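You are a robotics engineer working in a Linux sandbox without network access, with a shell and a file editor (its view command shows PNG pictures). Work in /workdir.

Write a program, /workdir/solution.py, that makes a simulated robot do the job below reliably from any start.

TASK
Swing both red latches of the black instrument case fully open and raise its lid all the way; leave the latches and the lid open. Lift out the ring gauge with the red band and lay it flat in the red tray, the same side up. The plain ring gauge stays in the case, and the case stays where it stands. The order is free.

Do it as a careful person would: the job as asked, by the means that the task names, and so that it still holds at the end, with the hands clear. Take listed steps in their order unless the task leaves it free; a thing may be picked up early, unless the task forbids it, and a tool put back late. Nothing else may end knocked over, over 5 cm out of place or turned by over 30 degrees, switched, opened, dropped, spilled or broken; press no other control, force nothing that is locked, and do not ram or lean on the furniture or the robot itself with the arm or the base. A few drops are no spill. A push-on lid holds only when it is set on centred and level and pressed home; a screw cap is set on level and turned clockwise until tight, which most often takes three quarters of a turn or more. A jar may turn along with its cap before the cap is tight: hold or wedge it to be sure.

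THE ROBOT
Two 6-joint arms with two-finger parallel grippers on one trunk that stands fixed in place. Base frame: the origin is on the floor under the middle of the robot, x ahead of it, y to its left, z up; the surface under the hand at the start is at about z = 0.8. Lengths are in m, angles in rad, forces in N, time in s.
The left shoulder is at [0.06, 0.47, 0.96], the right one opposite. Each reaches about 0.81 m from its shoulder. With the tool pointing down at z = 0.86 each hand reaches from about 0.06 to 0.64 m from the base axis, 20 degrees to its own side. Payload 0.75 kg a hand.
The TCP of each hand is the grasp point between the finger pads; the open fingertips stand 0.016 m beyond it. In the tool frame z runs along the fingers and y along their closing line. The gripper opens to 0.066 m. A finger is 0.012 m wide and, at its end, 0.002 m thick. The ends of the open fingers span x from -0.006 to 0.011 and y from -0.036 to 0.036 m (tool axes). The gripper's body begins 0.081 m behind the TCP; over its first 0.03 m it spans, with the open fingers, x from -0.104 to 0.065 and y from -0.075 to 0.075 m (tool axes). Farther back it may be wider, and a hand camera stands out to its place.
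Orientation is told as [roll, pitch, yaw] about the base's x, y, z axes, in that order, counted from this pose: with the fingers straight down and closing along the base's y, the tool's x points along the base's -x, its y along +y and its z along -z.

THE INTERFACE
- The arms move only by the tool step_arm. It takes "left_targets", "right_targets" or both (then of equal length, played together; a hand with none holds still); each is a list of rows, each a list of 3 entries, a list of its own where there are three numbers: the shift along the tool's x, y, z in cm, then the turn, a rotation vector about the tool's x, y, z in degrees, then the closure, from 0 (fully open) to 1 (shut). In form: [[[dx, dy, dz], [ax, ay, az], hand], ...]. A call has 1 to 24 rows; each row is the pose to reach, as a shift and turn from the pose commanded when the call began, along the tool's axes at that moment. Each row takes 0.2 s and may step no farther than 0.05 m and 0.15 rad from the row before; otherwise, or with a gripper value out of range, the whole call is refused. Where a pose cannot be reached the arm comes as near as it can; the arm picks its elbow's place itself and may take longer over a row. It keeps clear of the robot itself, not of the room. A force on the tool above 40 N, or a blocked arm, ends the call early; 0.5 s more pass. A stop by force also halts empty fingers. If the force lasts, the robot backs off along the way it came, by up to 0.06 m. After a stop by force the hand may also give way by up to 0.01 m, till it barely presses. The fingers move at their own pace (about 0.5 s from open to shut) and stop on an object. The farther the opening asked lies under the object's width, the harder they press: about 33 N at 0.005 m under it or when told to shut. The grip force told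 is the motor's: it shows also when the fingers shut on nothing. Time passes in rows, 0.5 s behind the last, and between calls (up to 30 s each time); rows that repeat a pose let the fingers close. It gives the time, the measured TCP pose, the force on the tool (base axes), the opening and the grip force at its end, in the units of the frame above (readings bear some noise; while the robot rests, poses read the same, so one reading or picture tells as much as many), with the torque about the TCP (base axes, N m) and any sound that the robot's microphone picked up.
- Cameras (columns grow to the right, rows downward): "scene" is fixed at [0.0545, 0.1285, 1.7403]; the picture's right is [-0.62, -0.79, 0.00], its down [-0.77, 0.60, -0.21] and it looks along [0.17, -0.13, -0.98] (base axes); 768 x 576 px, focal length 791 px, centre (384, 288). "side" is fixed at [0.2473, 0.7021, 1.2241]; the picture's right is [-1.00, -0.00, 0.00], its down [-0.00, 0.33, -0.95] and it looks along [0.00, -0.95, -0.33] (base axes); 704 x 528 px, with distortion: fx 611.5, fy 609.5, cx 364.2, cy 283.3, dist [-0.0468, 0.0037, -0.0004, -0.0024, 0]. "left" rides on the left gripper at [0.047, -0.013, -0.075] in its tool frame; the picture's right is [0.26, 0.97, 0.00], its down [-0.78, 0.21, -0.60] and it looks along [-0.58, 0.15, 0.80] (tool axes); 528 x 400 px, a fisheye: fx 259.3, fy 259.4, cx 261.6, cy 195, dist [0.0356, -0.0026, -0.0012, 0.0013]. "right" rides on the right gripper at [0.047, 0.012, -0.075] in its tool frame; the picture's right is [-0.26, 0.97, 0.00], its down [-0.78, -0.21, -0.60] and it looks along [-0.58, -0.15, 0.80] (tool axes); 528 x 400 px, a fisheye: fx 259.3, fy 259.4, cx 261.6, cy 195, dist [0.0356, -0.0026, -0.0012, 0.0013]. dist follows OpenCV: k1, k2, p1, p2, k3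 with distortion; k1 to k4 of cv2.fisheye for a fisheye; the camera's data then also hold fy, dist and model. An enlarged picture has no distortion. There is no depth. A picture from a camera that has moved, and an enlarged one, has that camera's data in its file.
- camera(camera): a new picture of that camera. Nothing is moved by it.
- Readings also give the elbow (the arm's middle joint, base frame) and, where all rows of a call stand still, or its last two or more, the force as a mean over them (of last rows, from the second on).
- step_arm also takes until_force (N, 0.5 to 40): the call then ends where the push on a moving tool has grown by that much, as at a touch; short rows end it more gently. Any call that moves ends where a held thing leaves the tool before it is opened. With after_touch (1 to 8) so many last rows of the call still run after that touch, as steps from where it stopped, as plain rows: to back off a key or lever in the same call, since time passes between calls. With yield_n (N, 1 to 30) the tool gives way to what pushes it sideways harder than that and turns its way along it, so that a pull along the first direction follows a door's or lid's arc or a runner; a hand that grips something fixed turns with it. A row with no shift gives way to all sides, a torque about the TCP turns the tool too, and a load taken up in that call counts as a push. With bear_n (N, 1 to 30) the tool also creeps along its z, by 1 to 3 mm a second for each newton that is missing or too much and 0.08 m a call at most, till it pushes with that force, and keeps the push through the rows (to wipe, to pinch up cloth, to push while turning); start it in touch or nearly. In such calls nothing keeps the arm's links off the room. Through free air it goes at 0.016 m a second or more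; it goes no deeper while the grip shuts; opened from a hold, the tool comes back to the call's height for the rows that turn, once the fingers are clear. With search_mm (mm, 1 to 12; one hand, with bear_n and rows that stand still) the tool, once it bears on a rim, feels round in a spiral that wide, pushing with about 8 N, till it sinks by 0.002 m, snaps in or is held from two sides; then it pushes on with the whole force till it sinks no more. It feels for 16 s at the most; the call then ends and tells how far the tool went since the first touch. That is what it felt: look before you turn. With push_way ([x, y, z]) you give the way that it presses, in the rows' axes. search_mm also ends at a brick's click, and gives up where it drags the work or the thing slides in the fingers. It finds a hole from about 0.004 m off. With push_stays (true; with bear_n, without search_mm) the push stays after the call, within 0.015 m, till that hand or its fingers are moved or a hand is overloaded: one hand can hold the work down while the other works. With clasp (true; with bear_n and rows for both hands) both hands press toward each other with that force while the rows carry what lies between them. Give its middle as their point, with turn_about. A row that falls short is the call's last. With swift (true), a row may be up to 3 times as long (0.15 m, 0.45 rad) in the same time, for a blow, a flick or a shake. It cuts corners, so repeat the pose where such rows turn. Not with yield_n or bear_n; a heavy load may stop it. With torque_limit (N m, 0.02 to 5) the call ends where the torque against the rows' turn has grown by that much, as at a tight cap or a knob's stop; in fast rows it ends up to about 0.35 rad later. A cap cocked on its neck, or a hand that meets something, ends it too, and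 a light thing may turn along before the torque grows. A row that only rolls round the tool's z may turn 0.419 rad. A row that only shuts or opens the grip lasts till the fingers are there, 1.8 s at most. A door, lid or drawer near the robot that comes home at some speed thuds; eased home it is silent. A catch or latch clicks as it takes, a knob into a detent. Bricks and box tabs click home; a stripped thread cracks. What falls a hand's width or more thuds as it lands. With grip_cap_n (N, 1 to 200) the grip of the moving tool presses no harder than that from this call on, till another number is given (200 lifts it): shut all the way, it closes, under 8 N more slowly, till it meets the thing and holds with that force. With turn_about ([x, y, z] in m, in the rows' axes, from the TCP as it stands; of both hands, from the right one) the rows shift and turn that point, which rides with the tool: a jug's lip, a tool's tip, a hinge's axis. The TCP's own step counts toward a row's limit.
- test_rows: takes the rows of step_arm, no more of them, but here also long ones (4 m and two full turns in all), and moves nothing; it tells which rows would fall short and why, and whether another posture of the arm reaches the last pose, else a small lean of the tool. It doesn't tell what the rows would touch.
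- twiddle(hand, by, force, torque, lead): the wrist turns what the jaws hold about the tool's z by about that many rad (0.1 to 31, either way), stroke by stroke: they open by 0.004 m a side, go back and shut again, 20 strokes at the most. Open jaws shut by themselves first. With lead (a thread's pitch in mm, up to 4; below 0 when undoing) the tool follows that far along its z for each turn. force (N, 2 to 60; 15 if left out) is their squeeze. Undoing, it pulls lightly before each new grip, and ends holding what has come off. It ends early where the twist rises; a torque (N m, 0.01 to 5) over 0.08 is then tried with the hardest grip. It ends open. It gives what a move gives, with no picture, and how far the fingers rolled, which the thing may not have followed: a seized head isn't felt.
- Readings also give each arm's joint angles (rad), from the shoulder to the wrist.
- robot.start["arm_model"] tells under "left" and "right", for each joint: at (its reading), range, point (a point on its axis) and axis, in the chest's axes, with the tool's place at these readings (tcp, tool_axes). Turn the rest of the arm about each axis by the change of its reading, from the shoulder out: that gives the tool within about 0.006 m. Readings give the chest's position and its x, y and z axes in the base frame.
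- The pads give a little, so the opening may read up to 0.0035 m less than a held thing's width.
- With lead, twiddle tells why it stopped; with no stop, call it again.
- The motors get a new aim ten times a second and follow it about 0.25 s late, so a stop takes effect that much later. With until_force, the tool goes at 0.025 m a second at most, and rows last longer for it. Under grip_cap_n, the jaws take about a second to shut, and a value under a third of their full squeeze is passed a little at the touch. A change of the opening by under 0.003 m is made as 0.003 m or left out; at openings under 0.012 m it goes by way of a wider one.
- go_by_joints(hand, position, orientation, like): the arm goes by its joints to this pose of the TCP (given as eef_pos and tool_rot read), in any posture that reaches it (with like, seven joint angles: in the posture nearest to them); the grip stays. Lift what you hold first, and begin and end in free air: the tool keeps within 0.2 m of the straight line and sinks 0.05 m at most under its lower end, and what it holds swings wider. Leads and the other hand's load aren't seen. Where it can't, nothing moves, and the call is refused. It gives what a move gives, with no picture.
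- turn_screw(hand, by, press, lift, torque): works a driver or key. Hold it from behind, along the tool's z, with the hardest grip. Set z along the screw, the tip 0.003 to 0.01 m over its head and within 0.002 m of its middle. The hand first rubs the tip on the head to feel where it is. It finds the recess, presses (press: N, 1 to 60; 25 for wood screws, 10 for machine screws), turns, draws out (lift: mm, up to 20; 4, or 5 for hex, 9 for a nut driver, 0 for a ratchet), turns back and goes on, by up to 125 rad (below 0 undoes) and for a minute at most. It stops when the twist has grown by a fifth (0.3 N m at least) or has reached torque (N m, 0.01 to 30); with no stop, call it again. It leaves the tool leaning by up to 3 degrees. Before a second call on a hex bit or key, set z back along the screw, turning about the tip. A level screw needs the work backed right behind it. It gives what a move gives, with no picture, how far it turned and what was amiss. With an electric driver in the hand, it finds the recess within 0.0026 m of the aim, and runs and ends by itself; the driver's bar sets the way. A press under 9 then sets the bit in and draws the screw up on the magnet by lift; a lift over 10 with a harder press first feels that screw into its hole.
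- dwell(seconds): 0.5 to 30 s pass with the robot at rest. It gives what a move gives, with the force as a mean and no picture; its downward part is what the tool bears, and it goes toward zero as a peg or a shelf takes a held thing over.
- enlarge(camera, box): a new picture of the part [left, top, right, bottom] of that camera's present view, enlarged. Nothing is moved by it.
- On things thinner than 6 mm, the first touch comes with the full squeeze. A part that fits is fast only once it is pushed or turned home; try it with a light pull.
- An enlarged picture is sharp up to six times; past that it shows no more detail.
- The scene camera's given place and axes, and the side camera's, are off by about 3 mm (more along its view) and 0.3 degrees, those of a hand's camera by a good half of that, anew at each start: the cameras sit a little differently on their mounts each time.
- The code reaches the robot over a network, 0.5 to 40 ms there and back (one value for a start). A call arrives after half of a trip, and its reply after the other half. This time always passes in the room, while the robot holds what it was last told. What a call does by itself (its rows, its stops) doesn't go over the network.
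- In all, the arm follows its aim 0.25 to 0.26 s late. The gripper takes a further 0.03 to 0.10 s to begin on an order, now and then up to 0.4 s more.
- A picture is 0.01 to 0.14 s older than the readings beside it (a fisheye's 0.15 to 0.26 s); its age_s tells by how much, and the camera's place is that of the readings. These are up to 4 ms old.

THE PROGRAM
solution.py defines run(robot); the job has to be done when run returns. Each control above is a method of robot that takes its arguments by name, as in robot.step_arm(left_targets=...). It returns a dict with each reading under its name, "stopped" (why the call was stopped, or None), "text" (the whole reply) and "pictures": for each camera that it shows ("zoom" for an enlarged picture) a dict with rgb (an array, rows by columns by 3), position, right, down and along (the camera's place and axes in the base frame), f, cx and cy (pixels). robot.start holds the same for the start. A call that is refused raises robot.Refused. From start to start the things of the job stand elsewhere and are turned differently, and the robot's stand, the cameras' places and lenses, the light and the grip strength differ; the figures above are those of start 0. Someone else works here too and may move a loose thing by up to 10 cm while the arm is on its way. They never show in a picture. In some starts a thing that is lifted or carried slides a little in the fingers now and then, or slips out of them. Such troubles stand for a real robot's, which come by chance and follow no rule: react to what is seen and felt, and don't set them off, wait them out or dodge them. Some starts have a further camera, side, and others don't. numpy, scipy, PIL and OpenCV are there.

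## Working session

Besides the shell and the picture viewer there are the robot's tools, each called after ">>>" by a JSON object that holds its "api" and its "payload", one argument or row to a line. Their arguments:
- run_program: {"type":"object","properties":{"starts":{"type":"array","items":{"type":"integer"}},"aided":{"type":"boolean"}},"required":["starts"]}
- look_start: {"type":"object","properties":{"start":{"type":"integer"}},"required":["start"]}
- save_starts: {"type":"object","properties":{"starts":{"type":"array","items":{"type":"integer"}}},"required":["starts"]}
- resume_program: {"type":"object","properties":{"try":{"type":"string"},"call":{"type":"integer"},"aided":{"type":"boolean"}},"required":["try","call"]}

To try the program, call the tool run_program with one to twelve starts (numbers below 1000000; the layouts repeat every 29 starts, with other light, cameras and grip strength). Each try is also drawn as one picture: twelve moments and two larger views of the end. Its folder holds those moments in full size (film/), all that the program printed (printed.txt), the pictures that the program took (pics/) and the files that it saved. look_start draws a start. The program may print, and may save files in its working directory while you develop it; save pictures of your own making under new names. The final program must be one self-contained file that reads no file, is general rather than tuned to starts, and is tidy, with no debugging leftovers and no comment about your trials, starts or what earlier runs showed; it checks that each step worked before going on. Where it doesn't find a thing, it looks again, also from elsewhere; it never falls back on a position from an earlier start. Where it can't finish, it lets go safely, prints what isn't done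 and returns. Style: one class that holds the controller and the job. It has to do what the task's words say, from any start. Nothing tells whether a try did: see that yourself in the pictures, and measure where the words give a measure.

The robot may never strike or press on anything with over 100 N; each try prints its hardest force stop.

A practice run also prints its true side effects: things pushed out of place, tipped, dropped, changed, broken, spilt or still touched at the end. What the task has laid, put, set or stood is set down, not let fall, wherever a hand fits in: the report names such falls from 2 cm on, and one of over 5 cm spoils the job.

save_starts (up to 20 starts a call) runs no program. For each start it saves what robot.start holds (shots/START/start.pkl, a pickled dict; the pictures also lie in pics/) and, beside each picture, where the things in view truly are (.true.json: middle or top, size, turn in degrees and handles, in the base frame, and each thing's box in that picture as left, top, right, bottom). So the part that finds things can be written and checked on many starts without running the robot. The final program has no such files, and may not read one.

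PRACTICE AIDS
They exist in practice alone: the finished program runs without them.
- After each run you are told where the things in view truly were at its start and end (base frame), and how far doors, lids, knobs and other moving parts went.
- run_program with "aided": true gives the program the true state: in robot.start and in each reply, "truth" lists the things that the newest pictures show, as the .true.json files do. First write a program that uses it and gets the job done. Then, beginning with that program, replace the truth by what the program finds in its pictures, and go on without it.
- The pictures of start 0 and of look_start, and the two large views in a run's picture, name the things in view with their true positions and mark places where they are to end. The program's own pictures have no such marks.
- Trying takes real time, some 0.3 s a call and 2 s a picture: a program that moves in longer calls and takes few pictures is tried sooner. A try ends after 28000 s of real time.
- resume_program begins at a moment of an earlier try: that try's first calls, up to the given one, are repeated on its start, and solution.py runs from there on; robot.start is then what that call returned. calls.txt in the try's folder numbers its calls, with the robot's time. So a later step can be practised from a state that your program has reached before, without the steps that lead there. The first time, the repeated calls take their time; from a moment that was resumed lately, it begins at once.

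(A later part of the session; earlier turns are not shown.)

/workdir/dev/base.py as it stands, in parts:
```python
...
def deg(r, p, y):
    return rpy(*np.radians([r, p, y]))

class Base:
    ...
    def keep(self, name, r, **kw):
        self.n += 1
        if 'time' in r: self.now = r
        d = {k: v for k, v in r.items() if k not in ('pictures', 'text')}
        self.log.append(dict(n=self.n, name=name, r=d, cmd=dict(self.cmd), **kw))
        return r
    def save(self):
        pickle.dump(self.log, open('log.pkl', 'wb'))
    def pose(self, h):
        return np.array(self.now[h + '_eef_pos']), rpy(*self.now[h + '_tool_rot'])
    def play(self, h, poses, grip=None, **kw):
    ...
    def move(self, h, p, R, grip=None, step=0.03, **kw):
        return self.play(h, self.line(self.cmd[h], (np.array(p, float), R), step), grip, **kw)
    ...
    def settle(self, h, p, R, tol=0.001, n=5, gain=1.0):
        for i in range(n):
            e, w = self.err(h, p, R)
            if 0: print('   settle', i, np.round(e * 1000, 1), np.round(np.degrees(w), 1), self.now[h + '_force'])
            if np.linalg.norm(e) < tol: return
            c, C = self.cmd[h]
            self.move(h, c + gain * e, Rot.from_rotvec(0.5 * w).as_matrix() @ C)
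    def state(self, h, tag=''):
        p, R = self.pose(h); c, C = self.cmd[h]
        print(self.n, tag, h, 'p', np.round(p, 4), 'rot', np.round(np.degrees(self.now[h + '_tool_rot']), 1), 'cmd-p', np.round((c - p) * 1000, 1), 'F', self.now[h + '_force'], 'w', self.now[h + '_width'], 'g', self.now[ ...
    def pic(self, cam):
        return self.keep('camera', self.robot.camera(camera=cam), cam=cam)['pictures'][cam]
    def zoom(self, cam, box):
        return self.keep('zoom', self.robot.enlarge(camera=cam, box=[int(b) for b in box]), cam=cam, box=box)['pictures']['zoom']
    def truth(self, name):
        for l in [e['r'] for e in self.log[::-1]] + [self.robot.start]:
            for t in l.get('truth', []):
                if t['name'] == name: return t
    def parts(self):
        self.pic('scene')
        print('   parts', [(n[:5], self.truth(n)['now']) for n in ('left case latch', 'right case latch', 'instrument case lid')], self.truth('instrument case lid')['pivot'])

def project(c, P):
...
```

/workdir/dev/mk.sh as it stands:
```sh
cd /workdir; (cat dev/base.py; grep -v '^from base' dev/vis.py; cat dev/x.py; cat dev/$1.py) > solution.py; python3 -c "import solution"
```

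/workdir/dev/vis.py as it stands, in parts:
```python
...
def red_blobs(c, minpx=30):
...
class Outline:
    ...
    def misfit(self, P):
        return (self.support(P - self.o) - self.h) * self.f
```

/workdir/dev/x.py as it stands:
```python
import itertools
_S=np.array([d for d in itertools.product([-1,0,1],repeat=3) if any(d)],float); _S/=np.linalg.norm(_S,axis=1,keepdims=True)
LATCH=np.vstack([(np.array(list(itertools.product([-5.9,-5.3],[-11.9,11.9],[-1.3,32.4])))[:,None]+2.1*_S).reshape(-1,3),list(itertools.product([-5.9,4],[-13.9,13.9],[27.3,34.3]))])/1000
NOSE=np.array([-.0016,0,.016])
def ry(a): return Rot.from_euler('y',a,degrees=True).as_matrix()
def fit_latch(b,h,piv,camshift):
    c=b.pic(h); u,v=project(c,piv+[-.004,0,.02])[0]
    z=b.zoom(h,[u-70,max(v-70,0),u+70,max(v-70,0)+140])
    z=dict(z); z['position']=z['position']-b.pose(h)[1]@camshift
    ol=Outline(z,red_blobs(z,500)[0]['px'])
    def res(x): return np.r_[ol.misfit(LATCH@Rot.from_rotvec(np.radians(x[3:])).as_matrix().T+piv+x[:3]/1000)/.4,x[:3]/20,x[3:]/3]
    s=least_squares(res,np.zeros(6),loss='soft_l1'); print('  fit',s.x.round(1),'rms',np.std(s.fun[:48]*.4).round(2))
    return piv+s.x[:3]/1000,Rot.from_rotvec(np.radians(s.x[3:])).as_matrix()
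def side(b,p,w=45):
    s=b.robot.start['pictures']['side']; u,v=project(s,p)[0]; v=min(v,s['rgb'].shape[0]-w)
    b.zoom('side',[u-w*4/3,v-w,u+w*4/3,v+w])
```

```bash
cd /workdir; head -40 runs/006_start1/printed.txt | cut -c1-150 | sed 's/   parts \[(.left ., / L /; s/), (.right., / R /; s/), (.instr., / lid /' | paste -sd' ' | sed 's/ \([0-9]* [ac][a-z0-9]* left\)/\n\1/g'
```

```text
  fit [ 0.9 -4.   3.7 -0.  -0.6  0.2] rms 0.34
12 closed left p [0.3877 0.0226 0.8592] rot [  0.4 -24.8   0.1] cmd-p [-0.2 -0.1 -1.2] F [-2.6, 4.4, 3.4] w 0.0273 g 32.8 {}
13 a8 left p [0.3863 0.0211 0.8591] rot [  0.5 -33.   -0.2] cmd-p [-3.6  1.4 -2.8] F [6.8, -14.6, 7.5] w 0.0277 g 33.0 {}  L 0.0 R 0.2 lid -0.0)] [0.58, 0.118, 0.836]
15 a16 left p [0.384  0.0201 0.859 ] rot [  0.2 -41.3  -0.1] cmd-p [-5.9  2.4 -5. ] F [9.7, -15.8, 4.4] w 0.0277 g 33.0 {}  L 0.0 R 0.3 lid -0.0)] [0.58, 0.118, 0.836]
17 a24 left p [0.3801 0.0201 0.8584] rot [ -0.1 -49.1   0. ] cmd-p [-6.1  2.4 -7.3] F [7.5, -4.3, 4.0] w 0.0275 g 32.6 {}  L 0.0 R 0.3 lid -0.0)] [0.579, 0.118, 0.836]
19 a40 left p [0.3787 0.0202 0.8584] rot [ -0.1 -50.    0. ] cmd-p [-10.9   2.3 -12.6] F [10.2, -6.3, 7.4] w 0.0275 g 33.0 {}  L 0.0 R 0.4 lid -0.0)] [0.578, 0.118, 0.836]
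21 a55 left p [0.378  0.0214 0.8586] rot [ -0.6 -43.7   0.8] cmd-p [-13.9   1.1 -18.3] F [5.8, 6.1, 10.0] w 0.0275 g 33.5 {}  L 0.0 R 0.1 lid -0.0)] [0.576, 0.117, 0.836]
23 a70 left p [0.3792 0.0225 0.8584] rot [ -0.9 -36.3   0.5] cmd-p [-16.8  -0.  -24.5] F [3.3, 6.7, 16.5] w 0.0277 g 33.2 {}  L 0.0 R 0.1 lid -0.0)] [0.576, 0.117, 0.836]
25 a85 left p [0.3807 0.0235 0.8584] rot [ -1.1 -28.6   0.2] cmd-p [-18.   -1.  -31.4] F [-5.3, 21.8, 21.1] w 0.0277 g 32.9 {}  L 0.0 R 0.1 lid -0.0)] [0.576, 0.117, 0.836]
27 a100 left p [0.3809 0.0233 0.8583] rot [ -1.2 -28.3   0.3] cmd-p [-16.7  -0.8 -38.8] F [-7.5, 19.8, 29.0] w 0.0275 g 33.0 {}  L 0.0 R 0.1 lid -0.0)] [0.576, 0.117, 0.836]  L 0.0 R 0.0 lid -0.0)] [0.576, 0.117, 0.836]   fit [-0.5 -3.6  5.3  0.3  0.4 -0.9] rms 0.35
42 closed left p [0.3868 0.2083 0.865 ] rot [ -0.1 -25.2  -0.1] cmd-p [ 2.4 -1.6  3.1] F [-11.6, 12.1, 0.5] w 0.0277 g 33.3 {}
43 a8 left p [0.3851 0.2067 0.8643] rot [  0.4 -33.4  -0.3] cmd-p [-2.  -0.   2.8] F [7.8, -10.5, 4.3] w 0.0277 g 32.9 {}  L 0.2 R 0.0 lid -0.0)] [0.577, 0.117, 0.836]
45 a16 left p [0.3787 0.206  0.8639] rot [ -0.6 -41.3   0.7] cmd-p [-1.4  0.7  1.3] F [5.1, -3.4, 2.8] w 0.0277 g 32.7 {}  L 0.2 R 0.0 lid -0.0)] [0.574, 0.12, 0.836]
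47 a24 left p [0.3745 0.2051 0.8629] rot [ -1.1 -49.5   1.3] cmd-p [-2.7  1.6 -0.3] F [6.2, -4.5, 4.4] w 0.0277 g 32.6 {}  L 0.3 R 0.0 lid -0.0)] [0.573, 0.122, 0.836]
49 a40 left p [0.3723 0.2049 0.8627] rot [ -1.3 -50.5   1.6] cmd-p [-6.7  1.8 -5.5] F [8.9, -2.9, 9.9] w 0.0277 g 33.1 {}  L 0.4 R 0.0 lid -0.0)] [0.572, 0.123, 0.836]
51 a55 left p [0.3731 0.2061 0.8632] rot [ -0.4 -44.1   0.3] cmd-p [ -9.8   0.6 -11.7] F [2.5, 5.5, 13.8] w 0.0277 g 32.7 {}  L 0.2 R 0.0 lid -0.0)] [0.571, 0.124, 0.836]
53 a70 left p [0.3747 0.2071 0.8614] rot [ -0.4 -36.7   0.2] cmd-p [-11.9  -0.4 -16.7] F [-4.4, 9.0, 25.1] w 0.0279 g 32.9 {}  L 0.1 R 0.0 lid -0.0)] [0.571, 0.124, 0.836] STOPPED stopped in row 2 (left hand): the force on the tool passed its limit at 40 N (the readings are from after the stop); the commanded pose is now
55 a85 left p [0.3762 0.2084 0.8592] rot [ -0.9 -28.7   0. ] cmd-p [0. 0. 0.] F [-2.0, -0.8, 2.8] w 0.0277 g 33.3 {}  L -0.0 R 0.0 lid -0.0)] [0.571, 0.123, 0.836] STOPPED stopped in row 2 (left hand): the force on the tool passed its limit at 40 N (the readings are from after the stop); the commanded pose is now
57 a100 left p [0.3772 0.208  0.859 ] rot [  0.1 -25.2   0.2] cmd-p [0. 0. 0.] F [0.7, -3.0, 2.9] w 0.0277 g 33.1 {}  L -0.0 R 0.0 lid -0.0)] [0.572, 0.123, 0.836]  L 0.0 R 0.0 lid -0.0)] [0.572, 0.123, 0.836]
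```

```bash
cd /workdir
cat > dev/e4.py <<'E'
def latch(b,h,name,cs,depth):
    piv = np.array(b.truth(name)['pivot']); R=deg(0,-24,0)
    p=piv+[-.004,0,.06]-R@NOSE
    b.move(h,p,R,grip=0); b.settle(h,p,R,n=1)
    o,W=fit_latch(b,h,piv,cs)
    p=o+W@[0.001,0,depth]-R@NOSE
    b.move(h,p+[-.002,0,.012],R,grip=0.35); b.settle(h,p+[-.002,0,.012],R,n=1)
    b.move(h,p,R); b.settle(h,p,R,n=3)
    b.move(h,*b.cmd[h],grip=1.0); b.state(h,'closed'); side(b,piv+[0,0,.02])
    c0,C0=b.cmd[h]
    for a in (5,10,15,20,26,32):
        b.move(h,o+ry(-a)@(c0-o),ry(-a)@C0); b.state(h,f'a{a} M{b.now[h+"_moment"]}'); b.parts()
    side(b,piv+[0,0,.02])
    b.move(h,*b.cmd[h],grip=0.35)
    b.move(h,p+[-.02,0,.06],R,grip=0.35); b.parts()
    return o,W
def run(robot):
    b = Base(robot); h='left'; cs=np.array([-1.5,-.2,-.1])/1000
    b.move('right',[.3,-.35,1.12],deg(0,0,0))
    latch(b,h,'left case latch',cs,.004)
    latch(b,h,'right case latch',cs,.012)
    b.save()
E
python3 - <<'E'
s=open('dev/base.py').read()
s=s.replace("print('   parts', [(n[:5], self.truth(n)['now']) for n in ('left case latch', 'right case latch', 'instrument case lid')], self.truth('instrument case lid')['pivot'])","print('   L,R,lid', *[self.truth(n)['now'] for n in ('left case latch', 'right case latch', 'instrument case lid')], self.truth('left case latch')['pivot'], self.truth('right case latch')['pivot'])")
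open('dev/base.py','w').write(s)
E
sh dev/mk.sh e4
```

```text
(no output)
```

>>> {"api": "run_program", "payload": {
  "starts": [1],
  "aided": true
}}

```text
start 1: the program ran to its end; ended at 33 s after 55 calls; force stops 0; side effects: extenso case lid was not taken as far as it goes; picture: runs/007_start1/film.png
truly, at the start (base frame, m): left case latch middle [0.391, 0.209, 0.836], turned to 0.0 degrees (shut 0.0, open 80.0); right case latch middle [0.391, 0.025, 0.836], turned to 0.0 degrees (shut 0.0, open 80.0); instrument case lid middle [0.49, 0.117, 0.85], turned to -0.0 degrees (shut 0.0, open 100.0); scrap tray middle [0.412, -0.207, 0.812], turned 92.0 degrees; thread ring gauge middle [0.49, 0.167, 0.814], turned -88.0 degrees; instrument case middle [0.483, 0.117, 0.818], turned -90.0 degrees; plain impact blank middle [0.45, 0.405, 0.809], turned -86.0 degrees; projector lamp switch middle [0.585, -0.2, 0.86], turned to -0.0 degrees (shut 0.0, open 70.0); plain impact blank middle [0.49, 0.405, 0.809], turned -87.0 degrees; plain impact blank middle [0.53, 0.405, 0.809], turned -88.0 degrees
truly, at the end (base frame, m): left case latch middle [0.396, 0.21, 0.836], turned to 0.0 degrees (shut 0.0, open 80.0); right case latch middle [0.393, 0.026, 0.836], turned to 0.0 degrees (shut 0.0, open 80.0); instrument case lid middle [0.493, 0.117, 0.85], turned to -0.0 degrees (shut 0.0, open 100.0); scrap tray middle [0.412, -0.207, 0.812], turned 92.0 degrees; instrument case middle [0.487, 0.117, 0.818], turned -91.0 degrees; thread ring gauge middle [0.494, 0.166, 0.814], turned -88.0 degrees; middle window bench drawer middle [0.541, 0.15, 0.666], slid to 0.0 (shut 0.0, open 0.38); projector lamp switch middle [0.585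, -0.2, 0.86], turned to -0.0 degrees (shut 0.0, open 70.0); projector focus dial middle [0.585, -0.28, 0.86], turned to -0.0 degrees (shut 0.0, open 200.0); plain impact blank middle [0.45, 0.405, 0.809], turned -86.0 degrees; notching machine wheel middle [0.76, 0.104, 0.923], turned to 0.0 degrees (shut 0.0, open 720.0); plain impact blank middle [0.49, 0.405, 0.809], turned -87.0 degrees; test order middle [0.51, -0.5, 0.8], its own corners [[0.398, -0.437, 0.801], [0.413, -0.585, 0.8], [0.622, -0.563, 0.8], [0.607, -0.415, 0.8]], 100% lying open; plain impact blank middle [0.53, 0.405, 0.809], turned -88.0 degrees; steel specimen tray middle [0.49, 0.45, 0.808], turned -90.0 degrees
truly, parts that move: left case latch turns from 0 (shut) to 80 (open) degrees: 0 at the start, 0 to 0.2 on the way, 0 at the end; right case latch turns from 0 (shut) to 80 (open) degrees: 0 at the start, 0 to 0.3 on the way, 0 at the end; instrument case lid turns from 0 (shut) to 100 (open) degrees: -0 at the start, -0 to -0 on the way, -0 at the end; projector lamp switch turns from 0 (shut) to 70 (open) degrees: -0 at the start, -0 to -0 on the way, -0 at the end; projector focus dial turns from 0 (shut) to 200 (open) degrees: -0 at the start, -0 to -0 on the way, -0 at the end; middle window bench drawer slides from 0 (shut) to 380 (open) mm: 0 at the start, 0 to 0 on the way, 0 at the end; notching machine clamp lever turns from 0 (shut) to 70 (open) degrees: 0 at the start, 0 to 0 on the way, 0 at the end; notching machine wheel turns from 0 (shut) to 720 (open) degrees: 0 at the start, 0 to 0 on the way, 0 at the end
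3, -5.3, 2.8] w 0.0275 g 33.1 {}
   L,R,lid 0.2 0.0 -0.0 [0.4, 0.21, 0.819] [0.398, 0.026, 0.819]
16 a15 M[-0.08, 0.45, -0.07] left p [0.3893 0.2029 0.8372] rot [ -0.8 -38.9   0.4] cmd-p [-1.   2.  -3.2] F [2.9, -2.5, 1.7] w 0.0277 g 32.8 {}
   L,R,lid 0.2 0.0 -0.0 [0.4, 0.21, 0.819] [0.398, 0.026, 0.819]
18 a20 M[-0.05, 0.52, -0.09] left p [0.3883 0.2018 0.8365] rot [ -0.9 -43.8   0.4] cmd-p [-1.1  3.1 -3.3] F [1.0, -2.0, 4.5] w 0.0277 g 32.9 {}
   L,R,lid 0.2 0.0 -0.0 [0.401, 0.21, 0.819] [0.399, 0.026, 0.819]
20 a26 M[0.06, 0.52, 0.04] left p [0.3867 0.2013 0.8359] rot [ -1.3 -49.7   0.8] cmd-p [-0.9  3.6 -3.8] F [3.0, -4.2, 3.7] w 0.0277 g 32.5 {}
   L,R,lid 0.2 0.0 -0.0 [0.401, 0.21, 0.819] [0.399, 0.026, 0.819]
22 a32 M[-0.2, 0.61, -0.18] left p [0.3855 0.2005 0.8348] rot [ -1.7 -55.7   1.2] cmd-p [-0.8  4.4 -4. ] F [-0.7, -3.4, 5.6] w 0.0277 g 33.4 {}
   L,R,lid 0.2 0.0 -0.0 [0.401, 0.21, 0.819] [0.399, 0.026, 0.819]
   L,R,lid 0.0 0.0 -0.0 [0.401, 0.21, 0.819] [0.398, 0.026, 0.819]
  fit [ 0.7 -4.6  2.5  0.  -0.4 -0.7] rms 0.33
38 closed left p [0.3936 0.0205 0.8474] rot [ -0.5 -24.4   0.3] cmd-p [-1.1  2.4 -4.4] F [0.2, -1.3, 5.9] w 0.0273 g 33.1 {}
40 a5 M[0.66, 0.42, 0.37] left p [0.3925 0.0199 0.8475] rot [ -0.5 -29.    0.3] cmd-p [-1.8  3.  -5.1] F [6.1, -15.5, 9.8] w 0.0273 g 33.0 {}
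   L,R,lid 0.0 0.3 -0.0 [0.4, 0.208, 0.819] [0.399, 0.024, 0.819]
42 a10 M[0.15, 0.32, 0.03] left p [0.3912 0.019  0.8474] rot [ -0.6 -34.3   0. ] cmd-p [-2.3  3.9 -5.8] F [4.3, -11.2, 5.7] w 0.0273 g 33.2 {}
   L,R,lid 0.0 0.3 -0.0 [0.4, 0.208, 0.819] [0.399, 0.024, 0.819]
44 a15 M[0.47, 0.22, 0.37] left p [0.3894 0.0184 0.8478] rot [ -0.8 -39.4   0.4] cmd-p [-2.2  4.5 -7.1] F [4.1, -11.9, 7.5] w 0.0273 g 33.0 {}
   L,R,lid 0.0 0.1 -0.0 [0.4, 0.208, 0.819] [0.399, 0.024, 0.819]
46 a20 M[-0.02, 0.26, -0.19] left p [0.3877 0.0185 0.8478] rot [ -1.1 -44.1   0.4] cmd-p [-2.2  4.4 -8.2] F [2.3, -6.8, 4.4] w 0.0271 g 32.9 {}
   L,R,lid 0.0 0.2 -0.0 [0.4, 0.209, 0.819] [0.399, 0.025, 0.819]
48 a26 M[-0.15, 0.38, -0.28] left p [0.3858 0.0181 0.8477] rot [ -1.5 -50.2   0.7] cmd-p [-2.1  4.8 -9.5] F [2.3, -6.4, 6.2] w 0.0273 g 32.9 {}
   L,R,lid 0.0 0.2 -0.0 [0.4, 0.209, 0.819] [0.398, 0.025, 0.819]
50 a32 M[-0.03, 0.46, -0.17] left p [0.3843 0.0174 0.847 ] rot [ -1.9 -56.    0.9] cmd-p [ -2.3   5.5 -10.5] F [1.7, -7.0, 6.7] w 0.0273 g 33.2 {}
   L,R,lid 0.0 0.2 -0.0 [0.4, 0.21, 0.819] [0.398, 0.026, 0.819]
   L,R,lid 0.0 0.0 -0.0 [0.4, 0.21, 0.819] [0.398, 0.026, 0.819]
```

```bash
cd /workdir; cat > dev/e5.py <<'E'
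def latch(b,h,name,cs,depth):
    piv = np.array(b.truth(name)['pivot']); R=deg(0,-22,0)
    p=piv+[-.004,0,.06]-R@NOSE
    b.move(h,p,R,grip=0); b.settle(h,p,R,n=1)
    o,W=fit_latch(b,h,piv,cs)
    p=o+W@[0.002,0,depth]-R@NOSE
    b.move(h,p+[-.002,0,.012],R,grip=0.35); b.settle(h,p+[-.002,0,.012],R,n=1)
    b.move(h,p,R); b.settle(h,p,R,n=3)
    b.move(h,*b.cmd[h],grip=1.0); b.state(h,'closed'); side(b,piv+[0,0,.02])
    c0,C0=b.cmd[h]; F=o+[0,0,.036]
    for a in (6,12,17,22,27,32):
        b.move(h,F+ry(a)@(c0-F),ry(a)@C0); b.state(h,f'a{a}'); b.parts()
        if a in (12,22,32): side(b,piv+[0,0,.02])
        if b.truth(name)['now']>7: break
    side(b,piv+[0,0,.02])
    g=np.array([-.005,0,depth+.002]); G=o+g; 
    for a in (20,40,60,80,100,115):
        b.move(h,o+ry(-a)@g+(c0-G),C0); b.state(h,f'b{a}'); b.parts()
    b.move(h,*b.cmd[h],grip=0.35)
    b.move(h,o+[-.02,0,.07],R,grip=0.35); b.parts()
    return o,W
def run(robot):
    b = Base(robot); h='left'; cs=np.array([-1.5,-.2,-.1])/1000
    b.move('right',[.3,-.35,1.12],deg(0,0,0))
    latch(b,h,'right case latch',cs,.022)
    latch(b,h,'left case latch',cs,.027)
    b.save()
E
sh dev/mk.sh e5
```

```text
(no output)
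```

>>> {"api": "run_program", "payload": {
  "starts": [1],
  "aided": true
}}

```text
start 1: the program ran to its end; ended at 41 s after 74 calls; force stops 0; side effects: extenso case lid was not taken as far as it goes; picture: runs/008_start1/film.png
truly, at the start (base frame, m): left case latch middle [0.391, 0.209, 0.836], turned to 0.0 degrees (shut 0.0, open 80.0); right case latch middle [0.391, 0.025, 0.836], turned to 0.0 degrees (shut 0.0, open 80.0); instrument case lid middle [0.49, 0.117, 0.85], turned to -0.0 degrees (shut 0.0, open 100.0); scrap tray middle [0.412, -0.207, 0.812], turned 92.0 degrees; thread ring gauge middle [0.49, 0.167, 0.814], turned -88.0 degrees; instrument case middle [0.483, 0.117, 0.818], turned -90.0 degrees; plain impact blank middle [0.45, 0.405, 0.809], turned -86.0 degrees; projector lamp switch middle [0.585, -0.2, 0.86], turned to -0.0 degrees (shut 0.0, open 70.0); plain impact blank middle [0.49, 0.405, 0.809], turned -87.0 degrees; plain impact blank middle [0.53, 0.405, 0.809], turned -88.0 degrees
truly, at the end (base frame, m): left case latch middle [0.392, 0.205, 0.818], turned to 79.4 degrees (shut 0.0, open 80.0); right case latch middle [0.393, 0.021, 0.826], turned to 51.9 degrees (shut 0.0, open 80.0); instrument case lid middle [0.504, 0.113, 0.85], turned to -0.0 degrees (shut 0.0, open 100.0); scrap tray middle [0.412, -0.207, 0.812], turned 92.0 degrees; thread ring gauge middle [0.504, 0.163, 0.814], turned -88.0 degrees; instrument case middle [0.497, 0.113, 0.818], turned -90.0 degrees; plain impact blank middle [0.45, 0.405, 0.809], turned -86.0 degrees; plain impact blank middle [0.49, 0.405, 0.809], turned -87.0 degrees; plain impact blank middle [0.53, 0.405, 0.809], turned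 -88.0 degrees; steel specimen tray middle [0.49, 0.45, 0.808], turned -90.0 degrees; middle window bench drawer middle [0.541, 0.15, 0.666], slid to 0.0 (shut 0.0, open 0.38); notched impact bar middle [0.45, 0.495, 0.809], turned -89.0 degrees; notched impact bar middle [0.49, 0.495, 0.809], turned -92.0 degrees; notched impact bar middle [0.53, 0.495, 0.809], turned -94.0 degrees; projector focus dial middle [0.585, -0.28, 0.86], turned to -0.0 degrees (shut 0.0, open 200.0); notching machine clamp lever middle [0.74, 0.285, 1.023], turned to 0.0 degrees (shut 0.0, open 70.0)
truly, parts that move: left case latch turns from 0 (shut) to 80 (open) degrees: 0 at the start, 0 to 80 on the way, 79.4 at the end; right case latch turns from 0 (shut) to 80 (open) degrees: 0 at the start, 0 to 80 on the way, 51.9 at the end; instrument case lid turns from 0 (shut) to 100 (open) degrees: -0 at the start, -0 to -0 on the way, -0 at the end; projector lamp switch turns from 0 (shut) to 70 (open) degrees: -0 at the start, -0 to -0 on the way, -0 at the end; projector focus dial turns from 0 (shut) to 200 (open) degrees: -0 at the start, -0 to -0 on the way, -0 at the end; middle window bench drawer slides from 0 (shut) to 380 (open) mm: 0 at the start, 0 to 0 on the way, 0 at the end; notching machine wheel turns from 0 (shut) to 720 (open) degrees: 0 at the start, 0 to 0 on the way, 0 at the end; notching machine clamp lever turns from 0 (shut) to 70 (open) degrees: 0 at the start, 0 to 0 on the way, 0 at the end
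3.1 {}
   L,R,lid 0.0 79.8 -0.0 [0.397, 0.206, 0.819] [0.401, 0.022, 0.819]
   L,R,lid 0.0 51.9 -0.0 [0.397, 0.207, 0.819] [0.4, 0.023, 0.819]
  fit [ 1.1 -2.3  4.2  0.2 -0.3  0.8] rms 0.36
45 closed left p [0.3928 0.2037 0.8646] rot [ -0.4 -22.4   0.3] cmd-p [-0.6  2.8 -4.9] F [-1.2, -0.9, 6.9] w 0.0277 g 32.8 {}
47 a6 left p [0.3934 0.206  0.8643] rot [  0.  -17.2  -0.3] cmd-p [-1.1  0.5 -4. ] F [-9.1, 8.4, 0.1] w 0.0279 g 32.7 {}
   L,R,lid 0.3 51.9 -0.0 [0.396, 0.209, 0.819] [0.398, 0.025, 0.819]
49 a12 left p [0.3935 0.2081 0.8642] rot [  0.  -11.   -0.2] cmd-p [-1.1 -1.6 -3.3] F [-9.7, 8.6, -1.0] w 0.0277 g 32.8 {}
   L,R,lid 1.4 51.9 -0.0 [0.396, 0.21, 0.819] [0.397, 0.026, 0.819]
52 a17 left p [0.3935 0.2086 0.864 ] rot [ 0.1 -5.8 -0.2] cmd-p [-0.9 -2.1 -2.6] F [-9.7, 9.8, -1.7] w 0.0277 g 32.8 {}
   L,R,lid 3.2 51.9 -0.0 [0.396, 0.21, 0.819] [0.397, 0.026, 0.819]
54 a22 left p [0.393  0.209  0.8633] rot [ 0.3 -0.7 -0.3] cmd-p [-0.2 -2.5 -1.4] F [-12.4, 11.2, -0.9] w 0.0277 g 33.3 {}
   L,R,lid 6.2 51.9 -0.0 [0.396, 0.21, 0.819] [0.397, 0.026, 0.819]
57 a27 left p [0.3929 0.2094 0.8631] rot [0.6 4.3 0.1] cmd-p [ 0.2 -2.9 -0.8] F [-14.0, 11.3, -1.4] w 0.0277 g 33.2 {}
   L,R,lid 8.0 51.9 -0.0 [0.396, 0.21, 0.819] [0.397, 0.026, 0.819]
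60 b20 left p [0.383  0.2033 0.8587] rot [  0.  -21.9  -0.1] cmd-p [-0.4  3.2 -2.5] F [4.4, -9.0, 6.7] w 0.0275 g 32.8 {}
   L,R,lid 33.4 51.9 -0.0 [0.406, 0.207, 0.819] [0.406, 0.023, 0.819]
62 b40 left p [0.3795 0.2029 0.8548] rot [ -0.2 -22.8  -0.2] cmd-p [-4.8  3.6 -5.1] F [8.7, -10.3, 6.5] w 0.0277 g 32.3 {}
   L,R,lid 41.6 51.9 -0.0 [0.406, 0.207, 0.819] [0.406, 0.023, 0.819]
64 b60 left p [0.3765 0.2028 0.8514] rot [ -0.4 -23.3  -0.5] cmd-p [ -6.9   3.7 -10.5] F [6.2, -4.2, 9.9] w 0.0277 g 33.6 {}
   L,R,lid 49.7 51.9 -0.0 [0.406, 0.207, 0.819] [0.406, 0.023, 0.819]
66 b80 left p [0.372  0.2029 0.842 ] rot [ -0.3 -23.1  -0.7] cmd-p [ -4.3   3.6 -11.2] F [0.3, -2.3, 13.0] w 0.0279 g 32.5 {}
   L,R,lid 67.9 51.9 -0.0 [0.406, 0.207, 0.819] [0.406, 0.023, 0.819]
68 b100 left p [0.3719 0.2017 0.8349] rot [ -0.4 -23.2  -0.6] cmd-p [ -2.4   4.8 -14.2] F [-6.1, 0.3, 22.3] w 0.0277 g 33.2 {}
   L,R,lid 80.0 51.9 -0.0 [0.407, 0.207, 0.819] [0.407, 0.023, 0.819]
70 b115 left p [0.3746 0.2003 0.8345] rot [ -1.1 -23.8  -0.4] cmd-p [ -1.6   6.2 -20.6] F [-17.9, 12.2, 31.0] w 0.0277 g 33.1 {}
   L,R,lid 80.0 51.9 -0.0 [0.41, 0.205, 0.819] [0.41, 0.021, 0.819]
   L,R,lid 79.4 51.9 -0.0 [0.41, 0.205, 0.819] [0.41, 0.021, 0.819]
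```

```bash
cd /workdir; cat > dev/pr.sh <<'E'
cat $1/printed.txt | tr '\n' '|' | sed 's/|   L,R/ L,R/g' | tr '|' '\n' | cut -c1-230 | sed 's/  */ /g; s/ left p / /; s/ right p / /; s/ {}//'
E
sh dev/pr.sh $(ls -d runs/* | tail -1) | head -18
```

```text
 fit [ 1.4 -4.1 3.1 0. -0.6 0.3] rms 0.36
12 closed [0.3914 0.0213 0.8567] rot [ -0.1 -22.1 0.1] cmd-p [ 0.9 2.9 -3.7] F [0.3, -3.3, 7.1] w 0.0277 g 33.2
14 a6 [0.391 0.0229 0.8563] rot [ 0.3 -16.5 -0.2] cmd-p [ 0.8 1.3 -2.7] F [-12.6, 20.0, -0.3] w 0.0279 g 33.2 L,R,lid 0.0 0.8 -0.0 [0.396, 0.21, 0.819] [0.395, 0.026, 0.819]
16 a12 [0.3894 0.0235 0.8557] rot [ 0.4 -10.3 -0.1] cmd-p [ 1.9 0.7 -1.5] F [-13.8, 21.0, -0.3] w 0.0277 g 33.1 L,R,lid 0.0 6.1 -0.0 [0.396, 0.21, 0.819] [0.395, 0.026, 0.819]
19 a17 [0.3892 0.0239 0.8551] rot [ 0.8 -5.3 0.1] cmd-p [ 1.8 0.3 -0.4] F [-16.9, 21.7, -1.3] w 0.0277 g 33.4 L,R,lid 0.0 8.2 -0.0 [0.396, 0.21, 0.819] [0.395, 0.026, 0.819]
22 b20 [0.3817 0.0201 0.8531] rot [ 0.1 -21.3 0.5] cmd-p [ 2.7 4.1 -3.3] F [2.7, -14.2, 11.0] w 0.0277 g 32.9 L,R,lid 0.0 24.6 -0.0 [0.396, 0.208, 0.819] [0.398, 0.024, 0.819]
24 b40 [0.3809 0.0201 0.8527] rot [ -0.3 -22.5 0.3] cmd-p [-2.9 4.1 -8.5] F [6.6, -16.1, 12.4] w 0.0277 g 33.2 L,R,lid 0.0 26.2 -0.0 [0.396, 0.208, 0.819] [0.398, 0.024, 0.819]
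26 b60 [0.3788 0.02 0.851 ] rot [ -0.6 -23.1 0.3] cmd-p [ -4.8 4.2 -14.3] F [6.1, -12.6, 14.9] w 0.0277 g 32.7 L,R,lid 0.0 31.3 -0.0 [0.396, 0.208, 0.819] [0.398, 0.024, 0.819]
28 b80 [0.3775 0.0194 0.8492] rot [ -1. -23.2 0.5] cmd-p [ -4.7 4.8 -21. ] F [-0.2, -2.5, 18.5] w 0.0277 g 32.6 L,R,lid 0.0 36.1 -0.0 [0.396, 0.208, 0.819] [0.398, 0.024, 0.819]
30 b100 [0.3741 0.0177 0.8346] rot [ -0.8 -22.7 0.4] cmd-p [ 0.4 6.5 -14.7] F [-2.7, -2.5, 13.4] w 0.0279 g 32.4 L,R,lid 0.0 66.2 -0.0 [0.397, 0.206, 0.819] [0.4, 0.022, 0.819]
32 b115 [0.3744 0.0173 0.8276] rot [ -0.8 -22.6 0.3] cmd-p [ 3.2 6.9 -13.3] F [-2.2, -4.2, 11.6] w 0.0277 g 33.1 L,R,lid 0.0 79.8 -0.0 [0.397, 0.206, 0.819] [0.401, 0.022, 0.819] L,R,lid 0.0 51.9 -0.0 [0.397, 0.207,
 fit [ 1.1 -2.3 4.2 0.2 -0.3 0.8] rms 0.36
45 closed [0.3928 0.2037 0.8646] rot [ -0.4 -22.4 0.3] cmd-p [-0.6 2.8 -4.9] F [-1.2, -0.9, 6.9] w 0.0277 g 32.8
47 a6 [0.3934 0.206 0.8643] rot [ 0. -17.2 -0.3] cmd-p [-1.1 0.5 -4. ] F [-9.1, 8.4, 0.1] w 0.0279 g 32.7 L,R,lid 0.3 51.9 -0.0 [0.396, 0.209, 0.819] [0.398, 0.025, 0.819]
49 a12 [0.3935 0.2081 0.8642] rot [ 0. -11. -0.2] cmd-p [-1.1 -1.6 -3.3] F [-9.7, 8.6, -1.0] w 0.0277 g 32.8 L,R,lid 1.4 51.9 -0.0 [0.396, 0.21, 0.819] [0.397, 0.026, 0.819]
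52 a17 [0.3935 0.2086 0.864 ] rot [ 0.1 -5.8 -0.2] cmd-p [-0.9 -2.1 -2.6] F [-9.7, 9.8, -1.7] w 0.0277 g 32.8 L,R,lid 3.2 51.9 -0.0 [0.396, 0.21, 0.819] [0.397, 0.026, 0.819]
54 a22 [0.393 0.209 0.8633] rot [ 0.3 -0.7 -0.3] cmd-p [-0.2 -2.5 -1.4] F [-12.4, 11.2, -0.9] w 0.0277 g 33.3 L,R,lid 6.2 51.9 -0.0 [0.396, 0.21, 0.819] [0.397, 0.026, 0.819]
57 a27 [0.3929 0.2094 0.8631] rot [0.6 4.3 0.1] cmd-p [ 0.2 -2.9 -0.8] F [-14.0, 11.3, -1.4] w 0.0277 g 33.2 L,R,lid 8.0 51.9 -0.0 [0.396, 0.21, 0.819] [0.397, 0.026, 0.819]
```

```bash
cd /workdir
cat >> dev/x.py <<'E'
_a=np.linspace(0,2*np.pi,12,endpoint=False)
LATCH=np.vstack([LATCH,np.array([[3.3*np.cos(t),s*13.5,3.3*np.sin(t)] for t in _a for s in(-1,1)])/1000])
def fit_open(b,h,piv,W,camshift,a0):
    c=b.pic(h); u,v=project(c,piv+ry(-a0)@[-.002,0,.017])[0]
    z=b.zoom(h,[u-70,max(v-70,0),u+70,max(v-70,0)+140])
    z=dict(z); z['position']=z['position']-b.pose(h)[1]@camshift
    ol=Outline(z,red_blobs(z,500)[0]['px'])
    def res(x): return np.r_[ol.misfit(LATCH@(Rot.from_rotvec(np.radians([x[3],0,x[5]])).as_matrix()@W@ry(-x[4])).T+piv+x[:3]/1000)/.4,x[:3]/20,x[[3,5]]/2]
    s=min((least_squares(res,[0,0,0,0,a,0],loss='soft_l1') for a in (10,45,80)),key=lambda s:s.cost); print('  fit open',s.x.round(1),'rms',np.std(s.fun[:48]*.4).round(2))
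    return piv+s.x[:3]/1000,s.x[4]
E
cat > dev/e6.py <<'E'
def latch(b,h,name,cs,depth):
    piv = np.array(b.truth(name)['pivot']); R=deg(0,-22,0)
    hov=piv+[-.008,0,.06]-R@NOSE
    b.move(h,hov,R,grip=0); b.settle(h,hov,R,n=1)
    o,W=fit_latch(b,h,piv,cs)
    p=o+W@[0.002,0,depth]-R@NOSE
    b.move(h,p+[-.002,0,.012],R,grip=0.3); b.settle(h,p+[-.002,0,.012],R,n=1)
    b.move(h,p,R); b.settle(h,p,R,n=3)
    b.move(h,*b.cmd[h],grip=1.0); b.state(h,'closed')
    c0,C0=b.cmd[h]; F=o+[0,0,.036]
    b.play(h,[(F+ry(a)@(c0-F),ry(a)@C0) for a in range(4,25,4)]); b.state(h,'lever'); b.parts()
    c0,C0=b.cmd[h]
    for a0 in (0,15,30):
        b.play(h,[(o+ry(-a)@(c0-o),ry(-a)@C0) for a in range(a0+5,a0+16,5)]); b.state(h,'swing'); b.parts()
    b.move(h,*b.cmd[h],grip=0); b.move(h,b.cmd[h][0]+[0,0,.02],b.cmd[h][1])
    b.move(h,hov,R); b.parts()
    o,a=fit_open(b,h,o,W,cs,50)
    R2=deg(0,-15,0); TIP=np.array([.003,0,.016]); K=np.array([.004,0,.032])
    p=o+ry(-a)@K-R2@TIP+[0,0,.006]
    b.move(h,p,R2,grip=.97); b.settle(h,p,R2,n=2); d=b.cmd[h][0]-p
    path=[(o+ry(-x)@K-R2@TIP+d,R2) for x in np.linspace(a,80,5)]
    b.play(h,path); b.state(h,'push'); b.parts()
    for i in range(2):
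        b.move(h,b.cmd[h][0]+[0,0,-.005],R2); b.state(h,'push'); b.parts()
    side(b,piv+[0,0,.02])
    b.move(h,b.cmd[h][0]+[0,0,.04],R2)
    b.move(h,hov,R,grip=0); b.parts()
    o,a=fit_open(b,h,o,W,cs,80)
    return o,W
def run(robot):
    b = Base(robot); h='left'; cs=np.array([-1.5,-.2,-.1])/1000
    b.move('right',[.3,-.35,1.12],deg(0,0,0))
    latch(b,h,'right case latch',cs,.023)
    o,W=latch(b,h,'left case latch',cs,.023)
    R=deg(0,-45,0); p=o+W@[.003,0,.023]-R@NOSE
    b.move(h,p+[-.01,0,.008],R,grip=.4); b.settle(h,p+[-.01,0,.008],R,n=2)
    b.move(h,p,R); b.settle(h,p,R,n=4); side(b,o+[0,0,.02]); b.pic(h)
    b.move(h,*b.cmd[h],grip=1.0); b.state(h,'closed'); side(b,o+[0,0,.02]); print(o.tolist())
    H=o+[.184,0,.017]; c0,C0=b.cmd[h]
    for a in (3,6,10,15,20,30):
        b.move(h,H+ry(a)@(c0-H),ry(a)@C0,step=.01); b.state(h,f'lid{a}'); b.parts()
        if b.truth('left case latch')['pivot'][2]>.825: break
    side(b,b.pose(h)[0],90); b.pic(h)
    b.move(h,*b.cmd[h],grip=0.4); b.state(h,'open'); b.parts()
    b.keep('dwell',robot.dwell(seconds=3)); b.parts()
    b.save()
E
sh dev/mk.sh e6
```

```text
(no output)
```

>>> {"api": "run_program", "payload": {
  "starts": [1],
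  "aided": true
}}

```text
start 1: the program ran to its end; ended at 69 s after 107 calls; force stops 0; side effects: extenso case lid was not taken as far as it goes; picture: runs/009_start1/film.png
truly, at the start (base frame, m): left case latch middle [0.391, 0.209, 0.836], turned to 0.0 degrees (shut 0.0, open 80.0); right case latch middle [0.391, 0.025, 0.836], turned to 0.0 degrees (shut 0.0, open 80.0); instrument case lid middle [0.49, 0.117, 0.85], turned to -0.0 degrees (shut 0.0, open 100.0); scrap tray middle [0.412, -0.207, 0.812], turned 92.0 degrees; thread ring gauge middle [0.49, 0.167, 0.814], turned -88.0 degrees; instrument case middle [0.483, 0.117, 0.818], turned -90.0 degrees; plain impact blank middle [0.45, 0.405, 0.809], turned -86.0 degrees; projector lamp switch middle [0.585, -0.2, 0.86], turned to -0.0 degrees (shut 0.0, open 70.0); plain impact blank middle [0.49, 0.405, 0.809], turned -87.0 degrees; plain impact blank middle [0.53, 0.405, 0.809], turned -88.0 degrees
truly, at the end (base frame, m): left case latch middle [0.387, 0.222, 0.817], turned to 80.0 degrees (shut 0.0, open 80.0); right case latch middle [0.38, 0.038, 0.817], turned to 80.0 degrees (shut 0.0, open 80.0); instrument case lid middle [0.512, 0.125, 0.892], turned to 28.6 degrees (shut 0.0, open 100.0); red-banded ring gauge middle [0.493, 0.075, 0.814], turned -90.0 degrees; scrap tray middle [0.412, -0.207, 0.812], turned 92.0 degrees; thread ring gauge middle [0.497, 0.175, 0.814], turned -90.0 degrees; instrument case middle [0.489, 0.126, 0.818], turned -92.0 degrees; plain impact blank middle [0.45, 0.405, 0.809], turned -86.0 degrees; plain impact blank middle [0.49, 0.405, 0.809], turned -87.0 degrees; plain impact blank middle [0.53, 0.405, 0.809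], turned -88.0 degrees; steel specimen tray middle [0.49, 0.45, 0.808], turned -90.0 degrees; notched impact bar middle [0.45, 0.495, 0.809], turned -89.0 degrees; middle window bench drawer middle [0.541, 0.15, 0.666], slid to 0.0 (shut 0.0, open 0.38); notched impact bar middle [0.49, 0.495, 0.809], turned -92.0 degrees; notched impact bar middle [0.53, 0.495, 0.809], turned -94.0 degrees; notching clamp jaw middle [0.749, 0.23, 0.978], slid to 0.0 (shut 0.0, open 0.013)
truly, parts that move: left case latch turns from 0 (shut) to 80 (open) degrees: 0 at the start, 0 to 80 on the way, 80 at the end; right case latch turns from 0 (shut) to 80 (open) degrees: 0 at the start, 0 to 80 on the way, 80 at the end; instrument case lid turns from 0 (shut) to 100 (open) degrees: -0 at the start, -0 to 28.6 on the way, 28.6 at the end; projector lamp switch turns from 0 (shut) to 70 (open) degrees: -0 at the start, -0 to -0 on the way, -0 at the end; projector focus dial turns from 0 (shut) to 200 (open) degrees: -0 at the start, -0 to -0 on the way, -0 at the end; middle window bench drawer slides from 0 (shut) to 380 (open) mm: 0 at the start, 0 to 0 on the way, 0 at the end; notching machine wheel turns from 0 (shut) to 720 (open) degrees: 0 at the start, 0 to 0 on the way, 0 at the end; notching machine clamp lever turns from 0 (shut) to 70 (open) degrees: 0 at the start, 0 to 0 on the way, 0 at the end
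   L,R,lid 48.9 80.0 -0.0 [0.4, 0.216, 0.82] [0.398, 0.032, 0.82]
   L,R,lid 48.9 80.0 -0.0 [0.4, 0.216, 0.819] [0.398, 0.032, 0.819]
  fit open [ 1.6  4.5 -0.4 -0.2 49.8 -0.2] rms 0.5
66 push left p [0.373  0.2091 0.8518] rot [ -0.7 -15.4   0.4] cmd-p [-2.5  2.3 -6.3] F [3.0, -0.7, 8.0] w 0.0013 g 0.0 {}
   L,R,lid 71.5 80.0 -0.0 [0.4, 0.216, 0.819] [0.398, 0.032, 0.819]
68 push left p [0.3728 0.2093 0.8475] rot [ -0.7 -15.5   0.3] cmd-p [-2.3  2.1 -7. ] F [2.8, -2.7, 5.6] w 0.0015 g 0.0 {}
   L,R,lid 78.5 80.0 -0.0 [0.4, 0.216, 0.819] [0.398, 0.032, 0.819]
70 push left p [0.3738 0.2086 0.8464] rot [ -0.9 -15.8   0.4] cmd-p [ -3.3   2.8 -10.9] F [1.3, -1.4, 14.5] w 0.0018 g 0.9 {}
   L,R,lid 80.0 80.0 -0.0 [0.4, 0.216, 0.819] [0.398, 0.032, 0.819]
   L,R,lid 80.0 80.0 -0.0 [0.4, 0.216, 0.819] [0.398, 0.032, 0.819]
  fit open [ 1.2  1.1 -2.3  0.1 82.4 -1. ] rms 0.56
88 closed left p [0.3944 0.2132 0.8529] rot [ -0.1 -45.    0.1] cmd-p [ 0.9  0.7 -0. ] F [1.2, -0.8, -0.9] w 0.0238 g 33.5 {}
[0.401891171675598, 0.21276963318329215, 0.8200621894795921]
90 lid3 left p [0.393  0.2151 0.8537] rot [  0.6 -41.7   0. ] cmd-p [ 3.4 -1.2  9.1] F [0.8, -2.6, -8.7] w 0.0238 g 32.6 {}
   L,R,lid 80.0 80.0 0.1 [0.404, 0.222, 0.819] [0.396, 0.039, 0.819]
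92 lid6 left p [0.394  0.2164 0.8617] rot [  0.9 -38.4  -0.4] cmd-p [ 4.  -2.5 11. ] F [-0.7, -2.4, -10.5] w 0.0238 g 33.4 {}
   L,R,lid 80.0 80.0 2.4 [0.403, 0.223, 0.819] [0.396, 0.039, 0.819]
94 lid10 left p [0.396  0.2172 0.8721] rot [  1.5 -34.   -0.5] cmd-p [ 5.  -3.3 13.6] F [-2.7, 2.8, -11.7] w 0.0238 g 33.2 {}
   L,R,lid 80.0 80.0 5.4 [0.403, 0.223, 0.819] [0.396, 0.039, 0.819]
96 lid15 left p [0.4002 0.2181 0.8859] rot [  1.7 -28.8  -0.5] cmd-p [ 5.7 -4.2 15.8] F [-2.7, 1.6, -11.7] w 0.0238 g 32.7 {}
   L,R,lid 80.0 80.0 9.6 [0.404, 0.223, 0.819] [0.396, 0.039, 0.819]
98 lid20 left p [0.406  0.2186 0.902 ] rot [  1.9 -23.7  -0.6] cmd-p [ 6.2 -4.7 15.1] F [-6.1, 5.8, -10.4] w 0.0238 g 32.9 {}
   L,R,lid 80.0 80.0 14.6 [0.404, 0.223, 0.819] [0.397, 0.039, 0.819]
100 lid30 left p [0.4263 0.2184 0.9436] rot [  0.9 -15.2   0. ] cmd-p [ 2.5 -4.5  2.4] F [-14.2, 12.9, -5.2] w 0.0238 g 32.9 {}
   L,R,lid 80.0 80.0 28.5 [0.405, 0.221, 0.819] [0.398, 0.037, 0.819]
104 open left p [0.4265 0.2184 0.9439] rot [  0.9 -15.1   0. ] cmd-p [ 2.3 -4.5  2.1] F [0.7, 0.8, 0.1] w 0.0396 g 0.1 {}
   L,R,lid 80.0 80.0 28.6 [0.405, 0.221, 0.819] [0.398, 0.037, 0.819]
   L,R,lid 80.0 80.0 28.6 [0.405, 0.221, 0.819] [0.398, 0.037, 0.819]
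```

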